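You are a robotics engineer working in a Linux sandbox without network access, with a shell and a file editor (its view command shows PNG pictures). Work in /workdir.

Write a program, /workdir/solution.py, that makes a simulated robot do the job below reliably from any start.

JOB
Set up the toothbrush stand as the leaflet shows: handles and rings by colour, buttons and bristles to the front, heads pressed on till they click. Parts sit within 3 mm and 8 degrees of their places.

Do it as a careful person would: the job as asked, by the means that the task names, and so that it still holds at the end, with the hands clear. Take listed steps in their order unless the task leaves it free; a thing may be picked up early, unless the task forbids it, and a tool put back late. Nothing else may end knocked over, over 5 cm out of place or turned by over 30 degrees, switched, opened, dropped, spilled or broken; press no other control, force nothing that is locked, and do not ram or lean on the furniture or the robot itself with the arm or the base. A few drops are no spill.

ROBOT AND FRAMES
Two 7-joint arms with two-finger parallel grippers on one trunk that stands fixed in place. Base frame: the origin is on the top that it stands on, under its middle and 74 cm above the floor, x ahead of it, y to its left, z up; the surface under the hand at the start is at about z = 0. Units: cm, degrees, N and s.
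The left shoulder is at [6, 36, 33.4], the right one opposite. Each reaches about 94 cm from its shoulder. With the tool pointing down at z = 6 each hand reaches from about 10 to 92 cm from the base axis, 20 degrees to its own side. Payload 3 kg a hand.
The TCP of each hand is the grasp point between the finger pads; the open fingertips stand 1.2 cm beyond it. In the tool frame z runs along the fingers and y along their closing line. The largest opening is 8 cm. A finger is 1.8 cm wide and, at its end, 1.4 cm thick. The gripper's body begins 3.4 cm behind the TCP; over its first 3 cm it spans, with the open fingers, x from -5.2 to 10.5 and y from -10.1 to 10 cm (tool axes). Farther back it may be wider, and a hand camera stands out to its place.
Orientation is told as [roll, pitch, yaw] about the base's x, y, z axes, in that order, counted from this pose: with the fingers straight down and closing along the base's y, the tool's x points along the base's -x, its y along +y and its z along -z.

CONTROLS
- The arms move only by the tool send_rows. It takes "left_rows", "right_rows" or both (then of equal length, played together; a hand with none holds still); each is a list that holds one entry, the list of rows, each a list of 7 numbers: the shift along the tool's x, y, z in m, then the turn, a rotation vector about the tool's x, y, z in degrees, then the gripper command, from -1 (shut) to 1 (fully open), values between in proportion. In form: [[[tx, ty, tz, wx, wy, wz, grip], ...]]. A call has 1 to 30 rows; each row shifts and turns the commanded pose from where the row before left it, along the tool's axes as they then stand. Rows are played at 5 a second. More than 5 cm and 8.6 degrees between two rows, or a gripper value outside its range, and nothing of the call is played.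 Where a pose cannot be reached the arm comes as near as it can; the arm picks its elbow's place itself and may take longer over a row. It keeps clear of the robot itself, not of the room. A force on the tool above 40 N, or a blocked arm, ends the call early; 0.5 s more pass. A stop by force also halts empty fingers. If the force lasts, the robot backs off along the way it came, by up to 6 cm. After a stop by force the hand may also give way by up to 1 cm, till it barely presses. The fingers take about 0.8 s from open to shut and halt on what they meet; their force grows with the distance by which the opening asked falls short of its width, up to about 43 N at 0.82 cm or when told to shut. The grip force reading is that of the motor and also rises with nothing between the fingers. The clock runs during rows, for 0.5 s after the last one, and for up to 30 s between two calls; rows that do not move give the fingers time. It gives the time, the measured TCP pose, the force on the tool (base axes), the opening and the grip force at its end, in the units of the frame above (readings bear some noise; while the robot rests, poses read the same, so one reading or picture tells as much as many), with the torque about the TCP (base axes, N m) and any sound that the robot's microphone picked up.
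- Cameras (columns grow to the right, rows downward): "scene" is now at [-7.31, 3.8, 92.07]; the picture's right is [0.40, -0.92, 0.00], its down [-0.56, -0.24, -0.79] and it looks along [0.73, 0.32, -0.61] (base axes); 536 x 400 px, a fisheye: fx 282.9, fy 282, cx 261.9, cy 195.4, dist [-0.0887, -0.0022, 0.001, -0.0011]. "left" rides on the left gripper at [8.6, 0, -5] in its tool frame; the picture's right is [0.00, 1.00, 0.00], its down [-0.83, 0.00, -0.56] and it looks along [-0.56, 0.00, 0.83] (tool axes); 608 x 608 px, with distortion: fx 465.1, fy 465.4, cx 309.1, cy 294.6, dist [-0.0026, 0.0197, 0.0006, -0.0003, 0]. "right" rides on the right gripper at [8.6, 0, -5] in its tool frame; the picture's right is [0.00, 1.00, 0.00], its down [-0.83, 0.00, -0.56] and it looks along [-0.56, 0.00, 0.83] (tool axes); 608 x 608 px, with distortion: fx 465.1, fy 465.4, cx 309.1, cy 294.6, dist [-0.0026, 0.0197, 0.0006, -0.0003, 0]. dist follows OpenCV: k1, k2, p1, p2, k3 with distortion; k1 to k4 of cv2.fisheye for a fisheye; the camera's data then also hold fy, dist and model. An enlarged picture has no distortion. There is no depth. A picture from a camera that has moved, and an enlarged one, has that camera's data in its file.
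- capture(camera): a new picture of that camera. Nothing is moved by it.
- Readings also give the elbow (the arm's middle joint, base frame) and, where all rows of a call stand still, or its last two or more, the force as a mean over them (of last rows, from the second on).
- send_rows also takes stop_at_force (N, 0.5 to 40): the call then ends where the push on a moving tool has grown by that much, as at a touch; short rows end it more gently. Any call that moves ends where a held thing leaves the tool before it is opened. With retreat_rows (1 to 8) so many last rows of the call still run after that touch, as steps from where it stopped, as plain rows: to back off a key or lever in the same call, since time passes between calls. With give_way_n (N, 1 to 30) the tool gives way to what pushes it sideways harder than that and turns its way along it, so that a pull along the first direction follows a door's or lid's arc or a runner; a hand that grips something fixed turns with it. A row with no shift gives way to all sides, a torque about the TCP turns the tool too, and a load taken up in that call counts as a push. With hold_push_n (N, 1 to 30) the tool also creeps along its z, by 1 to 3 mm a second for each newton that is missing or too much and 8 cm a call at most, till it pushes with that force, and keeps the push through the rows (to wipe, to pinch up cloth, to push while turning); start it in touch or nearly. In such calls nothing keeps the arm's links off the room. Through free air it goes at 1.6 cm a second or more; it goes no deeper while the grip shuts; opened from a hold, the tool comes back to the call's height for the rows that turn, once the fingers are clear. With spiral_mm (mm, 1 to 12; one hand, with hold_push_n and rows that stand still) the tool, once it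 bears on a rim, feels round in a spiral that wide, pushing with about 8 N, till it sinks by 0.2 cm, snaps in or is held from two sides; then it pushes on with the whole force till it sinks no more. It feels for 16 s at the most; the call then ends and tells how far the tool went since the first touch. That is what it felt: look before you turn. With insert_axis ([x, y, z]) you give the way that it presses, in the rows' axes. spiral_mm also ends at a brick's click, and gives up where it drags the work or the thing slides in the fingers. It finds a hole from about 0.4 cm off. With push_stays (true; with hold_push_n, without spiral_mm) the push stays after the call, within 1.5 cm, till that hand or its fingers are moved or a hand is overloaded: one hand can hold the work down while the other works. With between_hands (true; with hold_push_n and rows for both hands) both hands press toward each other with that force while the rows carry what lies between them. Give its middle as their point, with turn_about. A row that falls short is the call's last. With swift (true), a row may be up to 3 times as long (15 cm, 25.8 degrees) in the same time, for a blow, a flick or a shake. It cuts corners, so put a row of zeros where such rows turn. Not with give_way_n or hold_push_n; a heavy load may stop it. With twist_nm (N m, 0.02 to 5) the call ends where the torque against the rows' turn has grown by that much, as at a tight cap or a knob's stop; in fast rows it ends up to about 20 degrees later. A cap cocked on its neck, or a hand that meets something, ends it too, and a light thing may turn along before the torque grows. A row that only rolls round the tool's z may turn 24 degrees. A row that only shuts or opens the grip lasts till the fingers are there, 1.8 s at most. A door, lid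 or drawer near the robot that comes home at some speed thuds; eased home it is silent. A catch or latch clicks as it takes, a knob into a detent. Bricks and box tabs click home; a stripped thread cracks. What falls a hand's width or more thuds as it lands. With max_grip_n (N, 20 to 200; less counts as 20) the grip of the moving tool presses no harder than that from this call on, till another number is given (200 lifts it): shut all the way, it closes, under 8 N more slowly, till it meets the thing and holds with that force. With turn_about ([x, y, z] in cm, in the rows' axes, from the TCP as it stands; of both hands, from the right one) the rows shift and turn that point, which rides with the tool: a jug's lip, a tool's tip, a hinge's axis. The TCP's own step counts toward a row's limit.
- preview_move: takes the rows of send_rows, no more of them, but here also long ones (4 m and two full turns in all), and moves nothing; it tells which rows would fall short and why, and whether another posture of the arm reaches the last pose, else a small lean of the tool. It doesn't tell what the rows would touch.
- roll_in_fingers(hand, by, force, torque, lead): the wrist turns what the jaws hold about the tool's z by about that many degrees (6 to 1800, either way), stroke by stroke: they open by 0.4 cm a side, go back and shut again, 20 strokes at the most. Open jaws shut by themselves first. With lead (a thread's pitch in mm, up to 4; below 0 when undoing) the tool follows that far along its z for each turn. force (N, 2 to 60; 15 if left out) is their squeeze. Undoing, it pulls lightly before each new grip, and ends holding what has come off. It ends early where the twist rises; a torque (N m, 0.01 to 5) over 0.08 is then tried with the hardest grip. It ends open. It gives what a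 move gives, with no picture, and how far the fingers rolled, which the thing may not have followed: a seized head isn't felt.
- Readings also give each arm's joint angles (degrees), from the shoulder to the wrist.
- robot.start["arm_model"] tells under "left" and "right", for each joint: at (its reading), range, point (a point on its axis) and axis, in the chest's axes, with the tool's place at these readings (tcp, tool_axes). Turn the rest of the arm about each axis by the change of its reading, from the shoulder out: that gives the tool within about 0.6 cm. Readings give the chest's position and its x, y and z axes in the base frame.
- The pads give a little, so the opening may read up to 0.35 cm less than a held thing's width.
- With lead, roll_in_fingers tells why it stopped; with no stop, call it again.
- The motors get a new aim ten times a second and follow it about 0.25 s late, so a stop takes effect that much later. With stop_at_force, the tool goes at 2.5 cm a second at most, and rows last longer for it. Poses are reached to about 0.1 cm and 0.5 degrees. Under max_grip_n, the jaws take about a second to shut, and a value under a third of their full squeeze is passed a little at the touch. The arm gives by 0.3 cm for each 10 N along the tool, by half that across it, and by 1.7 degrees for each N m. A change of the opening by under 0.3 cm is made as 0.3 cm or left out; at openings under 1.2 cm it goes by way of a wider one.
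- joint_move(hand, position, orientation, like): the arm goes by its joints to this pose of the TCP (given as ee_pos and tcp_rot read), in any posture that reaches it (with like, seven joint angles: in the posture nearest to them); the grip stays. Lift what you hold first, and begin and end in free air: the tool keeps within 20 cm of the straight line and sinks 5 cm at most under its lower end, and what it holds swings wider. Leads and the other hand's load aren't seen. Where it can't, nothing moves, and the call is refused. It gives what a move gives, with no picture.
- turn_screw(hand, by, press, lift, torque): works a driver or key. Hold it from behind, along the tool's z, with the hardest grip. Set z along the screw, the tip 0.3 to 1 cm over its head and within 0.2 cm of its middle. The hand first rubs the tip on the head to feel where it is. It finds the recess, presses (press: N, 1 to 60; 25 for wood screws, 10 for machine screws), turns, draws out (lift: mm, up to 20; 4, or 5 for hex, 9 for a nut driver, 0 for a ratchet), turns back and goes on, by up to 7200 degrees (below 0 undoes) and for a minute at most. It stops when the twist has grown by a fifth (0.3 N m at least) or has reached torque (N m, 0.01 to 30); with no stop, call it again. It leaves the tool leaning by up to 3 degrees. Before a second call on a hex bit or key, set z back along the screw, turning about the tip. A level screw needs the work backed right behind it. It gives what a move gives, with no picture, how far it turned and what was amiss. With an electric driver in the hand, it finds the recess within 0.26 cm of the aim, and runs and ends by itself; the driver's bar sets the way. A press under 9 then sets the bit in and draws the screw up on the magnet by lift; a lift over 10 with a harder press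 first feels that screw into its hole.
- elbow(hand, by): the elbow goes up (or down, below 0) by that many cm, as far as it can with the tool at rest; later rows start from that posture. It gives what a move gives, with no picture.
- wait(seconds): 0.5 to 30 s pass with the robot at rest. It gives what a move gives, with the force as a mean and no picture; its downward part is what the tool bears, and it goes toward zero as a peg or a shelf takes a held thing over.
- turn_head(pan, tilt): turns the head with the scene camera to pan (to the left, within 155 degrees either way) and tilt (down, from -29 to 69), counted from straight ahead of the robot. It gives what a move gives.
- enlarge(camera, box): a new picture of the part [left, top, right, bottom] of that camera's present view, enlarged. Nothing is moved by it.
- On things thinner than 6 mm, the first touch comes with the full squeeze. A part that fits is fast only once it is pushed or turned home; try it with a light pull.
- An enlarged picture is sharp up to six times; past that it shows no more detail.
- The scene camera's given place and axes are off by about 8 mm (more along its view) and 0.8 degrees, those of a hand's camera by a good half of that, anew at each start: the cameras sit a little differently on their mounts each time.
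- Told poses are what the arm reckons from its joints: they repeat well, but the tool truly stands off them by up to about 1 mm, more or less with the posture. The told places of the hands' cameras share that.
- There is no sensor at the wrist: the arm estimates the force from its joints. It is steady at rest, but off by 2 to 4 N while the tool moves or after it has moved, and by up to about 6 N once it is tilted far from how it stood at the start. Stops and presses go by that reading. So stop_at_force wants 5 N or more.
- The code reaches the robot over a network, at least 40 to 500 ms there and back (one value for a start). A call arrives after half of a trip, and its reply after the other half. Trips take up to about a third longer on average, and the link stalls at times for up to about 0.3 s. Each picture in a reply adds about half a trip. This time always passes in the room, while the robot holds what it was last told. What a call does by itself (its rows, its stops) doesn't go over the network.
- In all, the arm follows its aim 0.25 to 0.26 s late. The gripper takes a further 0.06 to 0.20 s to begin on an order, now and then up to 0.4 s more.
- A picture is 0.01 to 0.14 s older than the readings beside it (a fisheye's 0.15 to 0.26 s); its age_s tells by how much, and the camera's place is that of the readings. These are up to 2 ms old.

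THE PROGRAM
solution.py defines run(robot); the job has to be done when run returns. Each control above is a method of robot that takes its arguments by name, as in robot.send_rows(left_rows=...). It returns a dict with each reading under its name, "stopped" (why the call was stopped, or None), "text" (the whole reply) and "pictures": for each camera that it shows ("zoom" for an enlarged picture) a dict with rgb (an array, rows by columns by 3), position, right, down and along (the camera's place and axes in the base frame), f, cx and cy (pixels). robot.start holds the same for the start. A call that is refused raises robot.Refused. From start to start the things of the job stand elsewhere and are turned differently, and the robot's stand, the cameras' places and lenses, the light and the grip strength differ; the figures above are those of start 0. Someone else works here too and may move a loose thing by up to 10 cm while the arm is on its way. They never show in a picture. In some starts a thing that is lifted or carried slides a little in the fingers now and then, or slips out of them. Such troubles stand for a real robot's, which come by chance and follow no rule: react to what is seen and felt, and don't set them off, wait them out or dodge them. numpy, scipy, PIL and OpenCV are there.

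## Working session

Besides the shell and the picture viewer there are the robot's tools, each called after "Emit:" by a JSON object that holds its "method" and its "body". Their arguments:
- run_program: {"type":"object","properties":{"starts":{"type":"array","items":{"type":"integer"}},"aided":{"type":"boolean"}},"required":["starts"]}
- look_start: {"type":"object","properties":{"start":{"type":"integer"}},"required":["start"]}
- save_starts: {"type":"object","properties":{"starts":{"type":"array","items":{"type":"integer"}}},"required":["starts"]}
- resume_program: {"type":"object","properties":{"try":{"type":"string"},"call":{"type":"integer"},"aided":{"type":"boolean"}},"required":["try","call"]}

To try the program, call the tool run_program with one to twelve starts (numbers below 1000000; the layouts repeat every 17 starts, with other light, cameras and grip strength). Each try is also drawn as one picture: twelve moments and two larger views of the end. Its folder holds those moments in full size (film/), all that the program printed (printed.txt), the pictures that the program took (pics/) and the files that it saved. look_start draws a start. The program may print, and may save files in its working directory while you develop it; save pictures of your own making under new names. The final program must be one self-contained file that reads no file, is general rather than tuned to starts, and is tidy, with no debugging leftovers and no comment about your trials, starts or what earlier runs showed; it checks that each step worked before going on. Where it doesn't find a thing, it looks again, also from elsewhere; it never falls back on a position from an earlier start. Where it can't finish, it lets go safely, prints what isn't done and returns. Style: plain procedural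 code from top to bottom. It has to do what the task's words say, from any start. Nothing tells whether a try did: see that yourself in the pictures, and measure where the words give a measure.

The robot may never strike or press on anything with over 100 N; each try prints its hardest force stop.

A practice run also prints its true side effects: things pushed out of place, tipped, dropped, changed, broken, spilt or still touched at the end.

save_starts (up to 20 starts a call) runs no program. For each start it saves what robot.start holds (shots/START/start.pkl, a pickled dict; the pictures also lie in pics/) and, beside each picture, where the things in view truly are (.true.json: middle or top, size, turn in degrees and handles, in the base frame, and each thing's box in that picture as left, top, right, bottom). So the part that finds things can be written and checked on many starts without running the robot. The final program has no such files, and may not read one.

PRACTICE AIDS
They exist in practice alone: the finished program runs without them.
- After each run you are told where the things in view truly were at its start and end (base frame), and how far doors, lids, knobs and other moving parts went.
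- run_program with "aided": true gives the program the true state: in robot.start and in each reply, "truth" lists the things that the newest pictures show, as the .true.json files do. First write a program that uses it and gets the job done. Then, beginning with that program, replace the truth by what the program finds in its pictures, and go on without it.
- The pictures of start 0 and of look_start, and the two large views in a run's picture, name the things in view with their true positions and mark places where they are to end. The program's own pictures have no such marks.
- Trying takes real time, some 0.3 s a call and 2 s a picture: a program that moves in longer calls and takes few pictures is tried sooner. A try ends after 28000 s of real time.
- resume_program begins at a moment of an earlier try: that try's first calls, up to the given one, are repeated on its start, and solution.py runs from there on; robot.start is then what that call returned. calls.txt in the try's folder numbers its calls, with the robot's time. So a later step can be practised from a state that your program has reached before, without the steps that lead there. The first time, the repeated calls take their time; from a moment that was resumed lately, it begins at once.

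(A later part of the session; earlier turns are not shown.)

```bash
cd /workdir; cat src/e_arms.py src/f_survey.py
```

```text
# ------------------------------------------------------------------ the arms

HANDS = {'left': 1, 'right': -1}
FLIP = frame(turn=(180, 0, 0))
ARM_GIVE = 0.035  # cm for each N along the tool


def tool_pose(job, hand):
    turn = Rotation.from_euler('xyz', job['reading'][hand + '_tcp_rot'], degrees=True).as_rotvec(degrees=True)
    return frame(job['reading'][hand + '_ee_pos'], turn) @ frame(turn=(0, 180, 0))


def opening_of(job, hand):
    return job['reading'][hand + '_grip_width']


def attitude(side, tilt=0.0, origin=(0, 0, 0)):
    """The tool pointing down, its camera toward the heading side and lowered by tilt."""
    return frame(origin, UP * side) @ frame(turn=(0, tilt, 0)) @ FLIP


def shoulder(hand):
    return np.array([6.0, 36.0 * HANDS[hand], 0.0])


def bearing(hand, point):
    """The heading of a point from the hand's shoulder."""
    return heading(point - shoulder(hand))


def range_of(hand, point):
    """The level distance of a point from the hand's shoulder."""
    return length((point - shoulder(hand))[:2])


def split_turn(hand, pose):
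    """The camera's side, unwound as the wrist has to take it; the tool's lean; the wrist's rough angle."""
    level = pose @ FLIP
    side = heading((level[0, 0] + level[1, 1], level[1, 0] - level[0, 1]))
    wrist = wrap(HANDS[hand] * (side - 180 - bearing(hand, pose[:3, 3])) + 45) - 45
    lean = rotation_of(frame(turn=-UP * side) @ level)
    return bearing(hand, pose[:3, 3]) + 180 + HANDS[hand] * wrist, lean, wrist


def path(hand, start, end, step, turn=8.0):
    """Poses on the way from start to end, which bends round the shoulder and turns as the wrist can."""
    first, last = (np.r_[bearing(hand, pose[:3, 3]), range_of(hand, pose[:3, 3]), pose[2, 3], side, lean]
                   for pose in (start, end) for side, lean, _ in [split_turn(hand, pose)])
    change = last - first
    way = length([np.radians(change[0]) * max(first[1], last[1]), *change[1:3]])
    count = max(way / step, (abs(change[3]) + length(change[4:])) / turn)
    return [frame(shoulder(hand) + radius * direction(angle) + z * UP, UP * side) @ frame(turn=lean) @ FLIP
            for angle, radius, z, side, *lean in np.linspace(first, last, int(count) + 2)[1:]]


def rows_along(start, poses, opening):
    steps = [inverse(before) @ after for before, after in zip([start] + poses, poses)]
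    grip = float(np.clip(opening / 4 - 1, -1, 1))
    return [[*(step[:3, 3] / 100).tolist(), *rotation_of(step).tolist(), grip] for step in steps]


def play(job, hand, poses, **options):
    """Leads the hand through the poses. Gives None, or why it did not get there."""
    for first in range(0, len(poses), 30):
        stretch = poses[first:first + 30]
        rows = rows_along(job['aim'][hand], stretch, job['opening'][hand])
        job['reading'] = job['robot'].send_rows(**{hand + '_rows': [rows]}, **options)
        job['heard'] += str(job['reading'].get('heard', ''))
        job['aim'][hand] = stretch[-1]
        short = 'hold_push_n' not in options and not is_near(tool_pose(job, hand), stretch[-1], 0.8, 4)
        if job['reading']['stopped'] or short:
            job['aim'][hand] = tool_pose(job, hand)
            return job['reading']['stopped'] or 'the arm fell short'
    return None


def move(job, hand, target, step=4.0, **options):
    """Moves the tool straight to the target and lets it settle. Gives None, or why it was stopped."""
    return play(job, hand, path(hand, job['aim'][hand], target, step) + [target], **options)


def move_exactly(job, hand, target, step=4.0):
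    """As move, in free air, and again from where the tool truly is if it ends beside the target."""
    for _ in range(3):
        stopped = move(job, hand, target, step)
        if stopped or is_near(tool_pose(job, hand), target, 0.13, 0.7):
            return stopped
        job['aim'][hand] = tool_pose(job, hand)
    return None if is_near(tool_pose(job, hand), target, 0.4, 2) else 'the pose was not reached'


def set_fingers(job, hand, opening):
    job['opening'][hand] = min(opening, 8.0)
    return play(job, hand, [job['aim'][hand]] * 3)


def look(job, hand):
    picture = job['robot'].capture(camera=hand)['pictures'][hand]
    return make_view(picture, job['mount'].get(hand), job['balance'].get(hand, 1.0),
                     tool_pose(job, hand), opening_of(job, hand))


def wrist_place(job, hand, pose):
    """Where the wrist is at this pose of the tool, with the elbow up; None if a joint is near its limit."""
    model, reading = job['robot'].start['arm_model'][hand], job['reading']
    chest, tool = frame(reading['chest position']), frame(model['tcp'])
    chest[:3, :3], tool[:3, :3] = np.transpose(reading['chest axes']), np.transpose(model['tool_axes'])
    joints = np.array(model['at'])
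    joints[0] -= HANDS[hand] * (bearing(hand, pose[:3, 3]) - bearing(hand, tool[:3, 3]))
    joints[6] = split_turn(hand, pose)[2]
    for _ in range(40):
        chain, points, axes = chest, [], []
        for point, axis, angle in zip(np.array(model['point']), np.array(model['axis']), joints - model['at']):
            points.append(carry(chain, point))
            axes.append(chain[:3, :3] @ axis)
            chain = chain @ frame(point, axis * angle) @ frame(-point)
        now = chain @ tool
        miss = np.r_[pose[:3, 3] - now[:3, 3], 30 * np.radians(rotation_of(pose @ inverse(now)))]
        if length(miss) < 0.2:
            low, high = np.transpose(model['range'])
            room = np.minimum(joints - low, high - joints)
            return points[5] if (room > (10, 10, 10, 7, 10, 10, 22)).all() else None
        slopes = np.c_[np.cross(axes, now[:3, 3] - points), 30 * np.array(axes)].T
        step = np.linalg.solve(slopes.T @ slopes + np.diag((9, 9, 900, 9, 9, 9, 9)), slopes.T @ miss)
        joints += np.degrees(step) * min(1, 0.3 / abs(step).max())
    return None


def is_easy(job, hand, stations):
    """Whether the arm can take these poses well within its joints' limits, with its wrist clear of things."""
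    for pose in stations:
        wrist = wrist_place(job, hand, pose) if -188 < split_turn(hand, pose)[2] < 98 else None
        if wrist is None:
            return False
        if lean_of(pose @ FLIP) > 37 and needed_rise(job, wrist[None], obstacles(job), 8) > 0:
            return False
    return True


def in_reach(job, hand, stations):
    """Whether the robot finds that the hand can go through these poses, with the other hand parked."""
    take_turn(job, hand)
    poses = [job['aim'][hand]]
    for station in stations:
        poses += path(hand, poses[-1], station, 25, 45)
    rows = rows_along(poses[0], poses[1:31], job['opening'][hand])
    return 'short' not in job['robot'].preview_move(**{hand + '_rows': [rows]})['text']


# ------------------------------------------------------------------ keeping clear

def hand_points(opening):
    """Points on the gripper and its camera, in the tool's frame."""
    finger = [(x, opening / 2 + y, z) for x in (-0.9, 0, 0.9)
              for y, z in ((0, 1.25), (0.7, 1.25), (1.4, 1.25), (1.5, -0.4), (2.1, -1.2), (2.7, -2))]
    return np.vstack([finger, np.multiply(finger, (1, -1, 1)),
                      grid(span(1.9, 0.95), span(10.1, 1.01), [-3.4]),
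                      grid((-2.45, 2.45), span(10.1, 1.01), [-5.7]), grid((-3, 3), span(10.1, 1.01), [-8]),
                      grid((-5.2, -4, -2.8), span(1.7, 0.85), (-4.2, -8.2)),
                      grid((7.3, 8.5, 9.7, 11), span(1.7, 0.85), (-4.7, -8.3)),
                      grid((3, 4, 5, 6), span(1.7, 0.85), [-7]),
                      circle(-11, 4.6)[:, :3], circle(-16, 4.6)[:, :3]])


def columns_of(model, pose):
    """Upright columns (x, y, top, radius) that hold the thing."""
    centres, radii = carry(pose, model['discs'][:, :3]), model['discs'][:, 3]
    return np.c_[centres[:, :2], centres[:, 2] + radii * np.sin(np.radians(lean_of(pose))), radii]


def things(job, *without):
    """Model and pose of each part whose place is known, except some."""
    return [(part['model'], part['pose']) for part in job['parts']
            if part['pose'] is not None and not any(part is each for each in without)]


def solids(job, *without):
    """Model and pose of the stand's sockets, the tray's holders and the parts, except some."""
    sockets = [(POSTS[name], job['stand'] @ frame((*SOCKETS[name][0], 0))) for name in SOCKETS]
    return sockets + job['holders'] + things(job, *without)


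def obstacles(job, *without):
    return np.vstack([columns_of(*each) for each in solids(job, *without)])


def floor_level(stand, points):
    """The height of the plate, the tray or the table under the points."""
    local = carry(inverse(stand), points)[..., :2]
    return (stand[2, 3] - PLATE_HEIGHT * (abs(local) > PLATE_HALF).any(-1)
            - TRAY_HEIGHT * (abs(local - TRAY_MIDDLE) > TRAY_HALF).any(-1))


def ground_clearance(job, points):
    return (points[:, 2] - floor_level(job['stand'], points)).min()


def off_tray(job, points):
    """How far the points lie beyond the tray's rim."""
    return (abs(carry(inverse(job['stand']), points)[..., :2] - TRAY_MIDDLE) - TRAY_HALF).max(-1)


def surroundings(job, points):
    """How high unknown things may stand at the points: they rise round the tray and round parts that rolled off it."""
    away = off_tray(job, points)
    for place in job['strays']:
        away = np.minimum(away, length(points[:, :2] - place[:2]) - 10)
    return np.minimum(2.5 * (away - 4), 27)


def clearance(job, points, columns):
    """How far the points keep from the columns, and from whatever may stand round the tray."""
    beside = np.maximum(length(points[:, None, :2] - columns[:, :2]) - columns[:, 3], 0)
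    above = np.maximum(points[:, None, 2] - columns[:, 2], 0)
    surround = np.maximum((points[:, 2] - surroundings(job, points)) / 2.7, points[:, 2] - 27)
    return min(np.hypot(beside, above).min(), surround.min())


def needed_rise(job, points, columns, margin):
    """How far the points have to rise to pass over everything by the margin."""
    near = length(points[:, None, :2] - columns[:, :2]) < columns[:, 3] + margin
    tops = np.max([(near * columns[:, 2]).max(1), surroundings(job, points), floor_level(job['stand'], points)], axis=0)
    return (tops + margin - points[:, 2]).max()


def travel(job, hand, target, load=None):
    """Goes to the target over everything on the way. A load, a part in the hand, is kept as low as that allows."""
    start, points, margin, step = job['aim'][hand], hand_points(opening_of(job, hand)), 2.5, 3.4
    if load is not None:
        discs = load['model']['discs']
        rims = np.vstack([discs[:, :3] + discs[:, 3:] * direction(angle) for angle in range(0, 360, 45)])
        points, margin, step = np.vstack([points, carry(load['held'], rims)]), 2.0, 2.2
    columns = obstacles(job, load)
    stations = [start] + path(hand, start, moved(target, UP * (start[2, 3] - target[2, 3])), step)
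    rises = np.array([needed_rise(job, carry(pose, points), columns, margin) for pose in stations])
    rises[0] = max(rises[0], 0)
    last = slice(None) if load is None else -1
    rises[last] = np.maximum(rises[last], target[2, 3] - start[2, 3])
    index = np.arange(len(rises))
    rises = (rises - step * abs(index[:, None] - index)).max(1)
    rises = np.minimum(np.maximum.accumulate(rises), np.maximum.accumulate(rises[::-1])[::-1])
    stations = [moved(pose, UP * rise) for pose, rise in zip(stations, rises)]
    return ((rises[0] > 0.05 and move(job, hand, stations[0], 1.4 * step)) or play(job, hand, stations[1:] + stations[-1:])
            or move_exactly(job, hand, target, 1.4 * step))


def park(job, hand):
    """Lifts the hand and takes it out to its own side."""
    aim = job['aim'][hand]
    place = np.array([46, 68 * HANDS[hand], 40])
    if length(aim[:3, 3] - place) > 1:
        wrist = np.clip(split_turn(hand, aim)[2], -130, 40)
        move(job, hand, moved(aim, UP * max(40 - aim[2, 3], 0)))
        move(job, hand, attitude(bearing(hand, place) + 180 + HANDS[hand] * wrist, 0, place))


def take_turn(job, hand):
    """Clears the way for this hand by parking the other."""
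    park(job, 'right' if hand == 'left' else 'left')


def viewpoint(point, side, tilt, height):
    """The tool's pose at this height from which its camera, on that side, has the point in full view."""
    camera = carry(attitude(0, tilt, UP * height), (8.6, 0, -5))
    ahead = (camera[2] - point[2]) * np.tan(np.radians(25 + tilt)) - camera[0]
    return attitude(side, tilt, np.r_[point[:2], height] + ahead * direction(side))


def look_at(job, hand, point, side, tilt=0.0, height=26.0):
    """A view of the point from that side, or from as near to it as the arm can go; None if it can't."""
    columns, points = obstacles(job), hand_points(opening_of(job, hand))
    for turn in (0, 20, -20, 40, -40, 60, -60):
        poses = (viewpoint(point, side + turn, tilt, level) for level in np.arange(height, height + 16, 2))
        pose = next((each for each in poses if clearance(job, carry(each, points), columns) > 2.5), None)
        if pose is not None and is_easy(job, hand, [pose]) and in_reach(job, hand, [pose]):
            return None if travel(job, hand, pose) else look(job, hand)
    return None


def look_from(job, hand, point, sides, height):
    """Views of the point from those of these sides that the arm can get to."""
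    views = [look_at(job, hand, point, side, height=height) for side in sides]
    return [view for view in views if view is not None]


# ------------------------------------------------------------------ finding the stand and the parts

def front_of(job):
    return heading(job['stand'][:3, 0])


def spot_the_stand(job):
    """The stand's rough pose from the head's camera, which looks over the table till it has it."""
    height, width = job['robot'].start['pictures']['scene']['rgb'].shape[:2]
    box = [width // 2 - 90, height // 2 - 68, width // 2 + 90, height // 2 + 68]
    for x, y in grid((45, 68, 25), (0, 25, -25)):
        job['robot'].turn_head(pan=heading((x, y)), tilt=min(heading((np.hypot(x, y) + 8, 87)), 68))
        view = make_view(job['robot'].enlarge(camera='scene', box=box)['pictures']['zoom'])
        pose, rating = find_stand(view, np.array([x, y, TRAY_HEIGHT + PLATE_HEIGHT]), 22)
        if rating > 0.5:
            return frame((*pose[:2, 3], TRAY_HEIGHT + PLATE_HEIGHT), UP * heading(pose[:3, 0]))
    return None


def calibrate_hand(job, hand):
    """Looks at the stand from all round, to learn its pose and how the hand's camera truly sits."""
    views, poses = [], []
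    for wrist, tilt, height in ((55, 0, 24), (0, -20, 24), (-55, 0, 28), (-110, 22, 24), (-160, 0, 23),
                                (-80, -15, 26), (-20, 15, 27), (-135, 0, 28)):
        middle = job['stand'][:3, 3]
        view = look_at(job, hand, middle, bearing(hand, middle) + 180 + HANDS[hand] * wrist, tilt, height)
        pose, rating = (None, 0) if view is None else find_stand(view, middle, 3 if views else 6)
        if rating > 0.55:
            views.append(view)
            poses.append(pose)
            job['stand'] = frame(pose[:3, 3], UP * heading(pose[:3, 0]))
        if len(views) == 5:
            break
    if len(views) < 3:
        return False
    mount, stand, _ = calibrate(views, poses)
    for view in views:
        view['camera'] = view['told'] @ mount
    poses = [fit([view], SHAPES['stand'], stand, stand, (0.3, 0.3, 0.3, 0.5, 0.5, 0.5)) for view in views]
    mount, stand, miss = calibrate(views, poses)
    job['mount'][hand], job['balance'][hand] = mount, white_balance(views, stand)
    job['stand'], job['stands'][hand] = stand.copy(), stand
    return miss < 1.5


def overview(job, hand):
    """Views of the tray's middle and of its end on this hand's side."""
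    front, end = front_of(job), HANDS[hand] * np.sign(job['stand'][1, 1])
    return (look_from(job, hand, carry(job['stand'], (TRAY_MIDDLE[0], 0, 0)), [front], 32)
            + look_from(job, hand, carry(job['stand'], (TRAY_MIDDLE[0], 26 * end, 0)), [front, front + 55 * end], 32))


def tiles(job, beyond=0):
    """Middles of 4 cm squares that cover the tray and a border round it."""
    points = grid(span(60 + beyond, 4), span(60 + beyond, 4), [0]) + job['stand'][:3, 3]
    points[:, 2] = floor_level(job['stand'], points)
    return points[off_tray(job, points) < beyond + 1]


def overlaps(model, pose, others, share=0.6):
    """Whether the thing would be inside of one of the others, with their radii taken by this share."""
    centres = carry(pose, model['discs'][:, :3])
    for other, other_pose in others:
        apart = length(centres[:, None] - carry(other_pose, other['discs'][:, :3]))
        if (apart < share * (model['discs'][:, 3:] + other['discs'][:, 3])).any():
            return True
    return False


def upright(job, pose, hand=None):
    """The pose standing straight on whatever is under it."""
    level = floor_level(job['stands'].get(hand, job['stand']), pose[:3, 3])
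    return frame((*pose[:2, 3], level), UP * heading(pose[:3, 0]))


def measure(job, part, views, guess, hand=None):
    """A part's pose near the guess, and its rating."""
    model, others = part['model'], solids(job, part)
    turn = 6 if part['kind'] == 'floss' else 0.01
    if lean_of(guess) > 3 or guess[2, 3] > upright(job, guess)[2, 3] + 0.3:
        return locate(views, model, guess, (0.15, 0.15, 0.15, 1, 1, turn / 2), (0.4, 0.4, 0.4, 4, 4, turn),
                      guess @ frame(UP * model['height'] / 2), others)
    guess = climb(views, model, upright(job, guess, hand), (0.7, 0.7, 0, 0, 0, 2 * turn), others=others, rounds=4)
    return locate(views, model, guess, (0.15, 0.15, 0.06, 0.3, 0.3, turn), (0.4, 0.4, 0.2, 4, 4, turn), others=others)


def faces(view, pose):
    """Whether the view shows the front of a thing with this pose."""
    return abs(heading(carry(inverse(pose), view['camera'][:3, 3]))) < 52


def facing(job, part, views, pose):
    """The pose of a handle or a head, turned about its axis to where its front is."""
    if part['kind'] not in ('handle', 'head'):
        return pose
    model, others = part['model'], solids(job, part)
    if part['kind'] == 'handle':
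        angle = find_button(views, part['socket'], pose, others)
    else:
        angle = find_bristles(views, pose, others)
    pose = pose @ frame(turn=UP * angle)
    if part['kind'] == 'handle' and not any(faces(view, pose) for view in views):
        return pose
    return fit(views, model, pose, pose, (0.05, 0.05, 0.02, 0.1, 0.1, 4), pose, others)


def is_convincing(part, rating):
    return rating > (0.33 if part['kind'] in ('head', 'cover') else 0.4)


def find_standing(job, views, wanted, middles):
    """Looks for the wanted parts standing near the middles, and notes the poses of those that it finds."""
    while wanted:
        alike = [part for part in wanted if part['model'] is wanted[0]['model']]
        wanted = [part for part in wanted if part['model'] is not wanted[0]['model']]
        model, turns = alike[0]['model'], range(0, 180, 15) if alike[0]['kind'] == 'floss' else [0]
        rough = sweep(views, model, [frame(turn=UP * (front_of(job) + turn)) for turn in turns], middles)
        rough = [(rating, pose) for rating, pose in rough if not overlaps(model, pose, things(job))][:3 * len(alike) + 3]
        rough = [pose for rating, pose in rough if rating > 0.55 * rough[0][0]]
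        measured = sorted((measure(job, alike[0], showing(views, model, pose), pose) for pose in rough),
                          key=lambda each: -each[1])
        for pose, rating in measured:
            if alike and is_convincing(alike[0], rating) and not overlaps(model, pose, things(job)):
                part = alike.pop(0)
                part['pose'] = facing(job, part, showing(views, model, pose), pose)


def tumbles(part, lean):
    """The poses about the origin in which a part may have come to rest with this lean."""
    uppers = (0, 90) if part['kind'] == 'floss' else (0,)
    step = 5 if lean > 80 else 12
    return [frame(turn=UP * angle) @ resting(part['model'], lean, upper) for upper in uppers for angle in range(0, 360, step)]


def find_fallen(job, views, part, middles, lean):
    """Looks for a part that lies or leans near the middles: roughly in each view alone, then in all together."""
    model, found = part['model'], []
    middle = frame(UP * model['height'] / 2)
    box = grid(span(3, 0.5), span(3, 0.5), (1, 3, 6))
    for view in views:
        likely = [place for place in middles if not len(model['colours'])
                  or sample(tint(view, model['colours'][0]), project(view, place + box)[None]).max() > 0.5]
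        tried = []
        for _, pose in sweep([view], model, tumbles(part, lean), likely):
            if any(is_near(pose @ middle, other @ middle, 1.2, 16) for other in tried) or overlaps(model, pose, things(job)):
                continue
            tried.append(pose)
            centre = (pose @ middle)[:3, 3]
            ray = unit(view['camera'][:3, 3] - centre)
            pivot = frame(centre, unit(np.cross(UP, ray)) * np.degrees(np.arccos(ray[2])))
            pose = climb(views, model, pose, (0.2, 0.2, 2.0, 14, 14, 3), pivot, solids(job), 8)
            found.append(measure(job, part, views, facing(job, part, views, pose)))
            if len(tried) == 10:
                break
    pose, rating = max((each for each in found if not overlaps(model, each[0], things(job))),
                       key=lambda each: each[1], default=(None, 0))
    if is_convincing(part, rating):
        part['pose'] = pose


def lose(part, near):
    part.update(pose=None, held=None, placed=False, near=near)


def recheck(job, views):
    """Forgets the places of the parts that these views show to be gone."""
    for part in job['parts']:
        useful = [] if part['pose'] is None else showing(views, part['model'], part['pose'])
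        others = solids(job, part)
        if sum(len(visible_edges(view, part['model'], part['pose'], others)[0]) for view in useful) > 80:
            if locate(useful, part['model'], part['pose'], (0.15, 0.15, 0.1, 0.5, 0.5, 0.01),
                      (0.2, 0.2, 0.1, 1, 1, 0.01), others=others)[1] < 0.25:
                lose(part, part['pose'])


def search(job, part):
    """Looks for a part that isn't where it was: round its last place first, then over the tray and round it."""
    places = [carry(job['stand'], (TRAY_MIDDLE[0], along, 0)) for along in (-27, -9, 9, 27)]
    if part['near'] is not None:
        places = [part['near'][:3, 3]] + sorted(places, key=lambda place: length(place - part['near'][:3, 3]))
    for place in places:
        point = np.r_[place[:2], job['stand'][2, 3]]
        hand = min(HANDS, key=lambda each: abs(range_of(each, point) - 50))
        take_turn(job, hand)
        set_fingers(job, hand, 8)
        views = look_from(job, hand, point, bearing(hand, point) + 180 + HANDS[hand] * np.array([-160, -60, 45]), 27)
        middles = tiles(job, 16)
        middles = middles[length(middles - point) < 19]
        recheck(job, views)
        find_standing(job, views, [each for each in job['parts'] if each['pose'] is None], middles)
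        for lean in (90, 60, 25):
            for each in job['parts']:
                if each['pose'] is None and (each is part or each['near'] is not None):
                    find_fallen(job, views, each, middles, lean)
        job['strays'] += [pose[:3, 3] for _, pose in things(job) if off_tray(job, pose[:3, 3]) > -3]
        if part['pose'] is not None:
            return True
    return False


def survey(job, views):
    """Finds all the parts on the tray; the coloured ones first, as they are the easiest to tell."""
    middles = tiles(job)
    wanted = sorted(job['parts'], key=lambda part: (not len(part['model']['colours']), part['kind'] == 'head'))
    find_standing(job, views, wanted, middles[middles[:, 2] < job['stand'][2, 3] - 0.5])
    for part in job['parts']:
        if part['pose'] is None:
            search(job, part)
        if part['pose'] is not None and part['kind'] in HOLDERS:
            job['holders'].append((post(*HOLDERS[part['kind']]), upright(job, part['pose'])))
```

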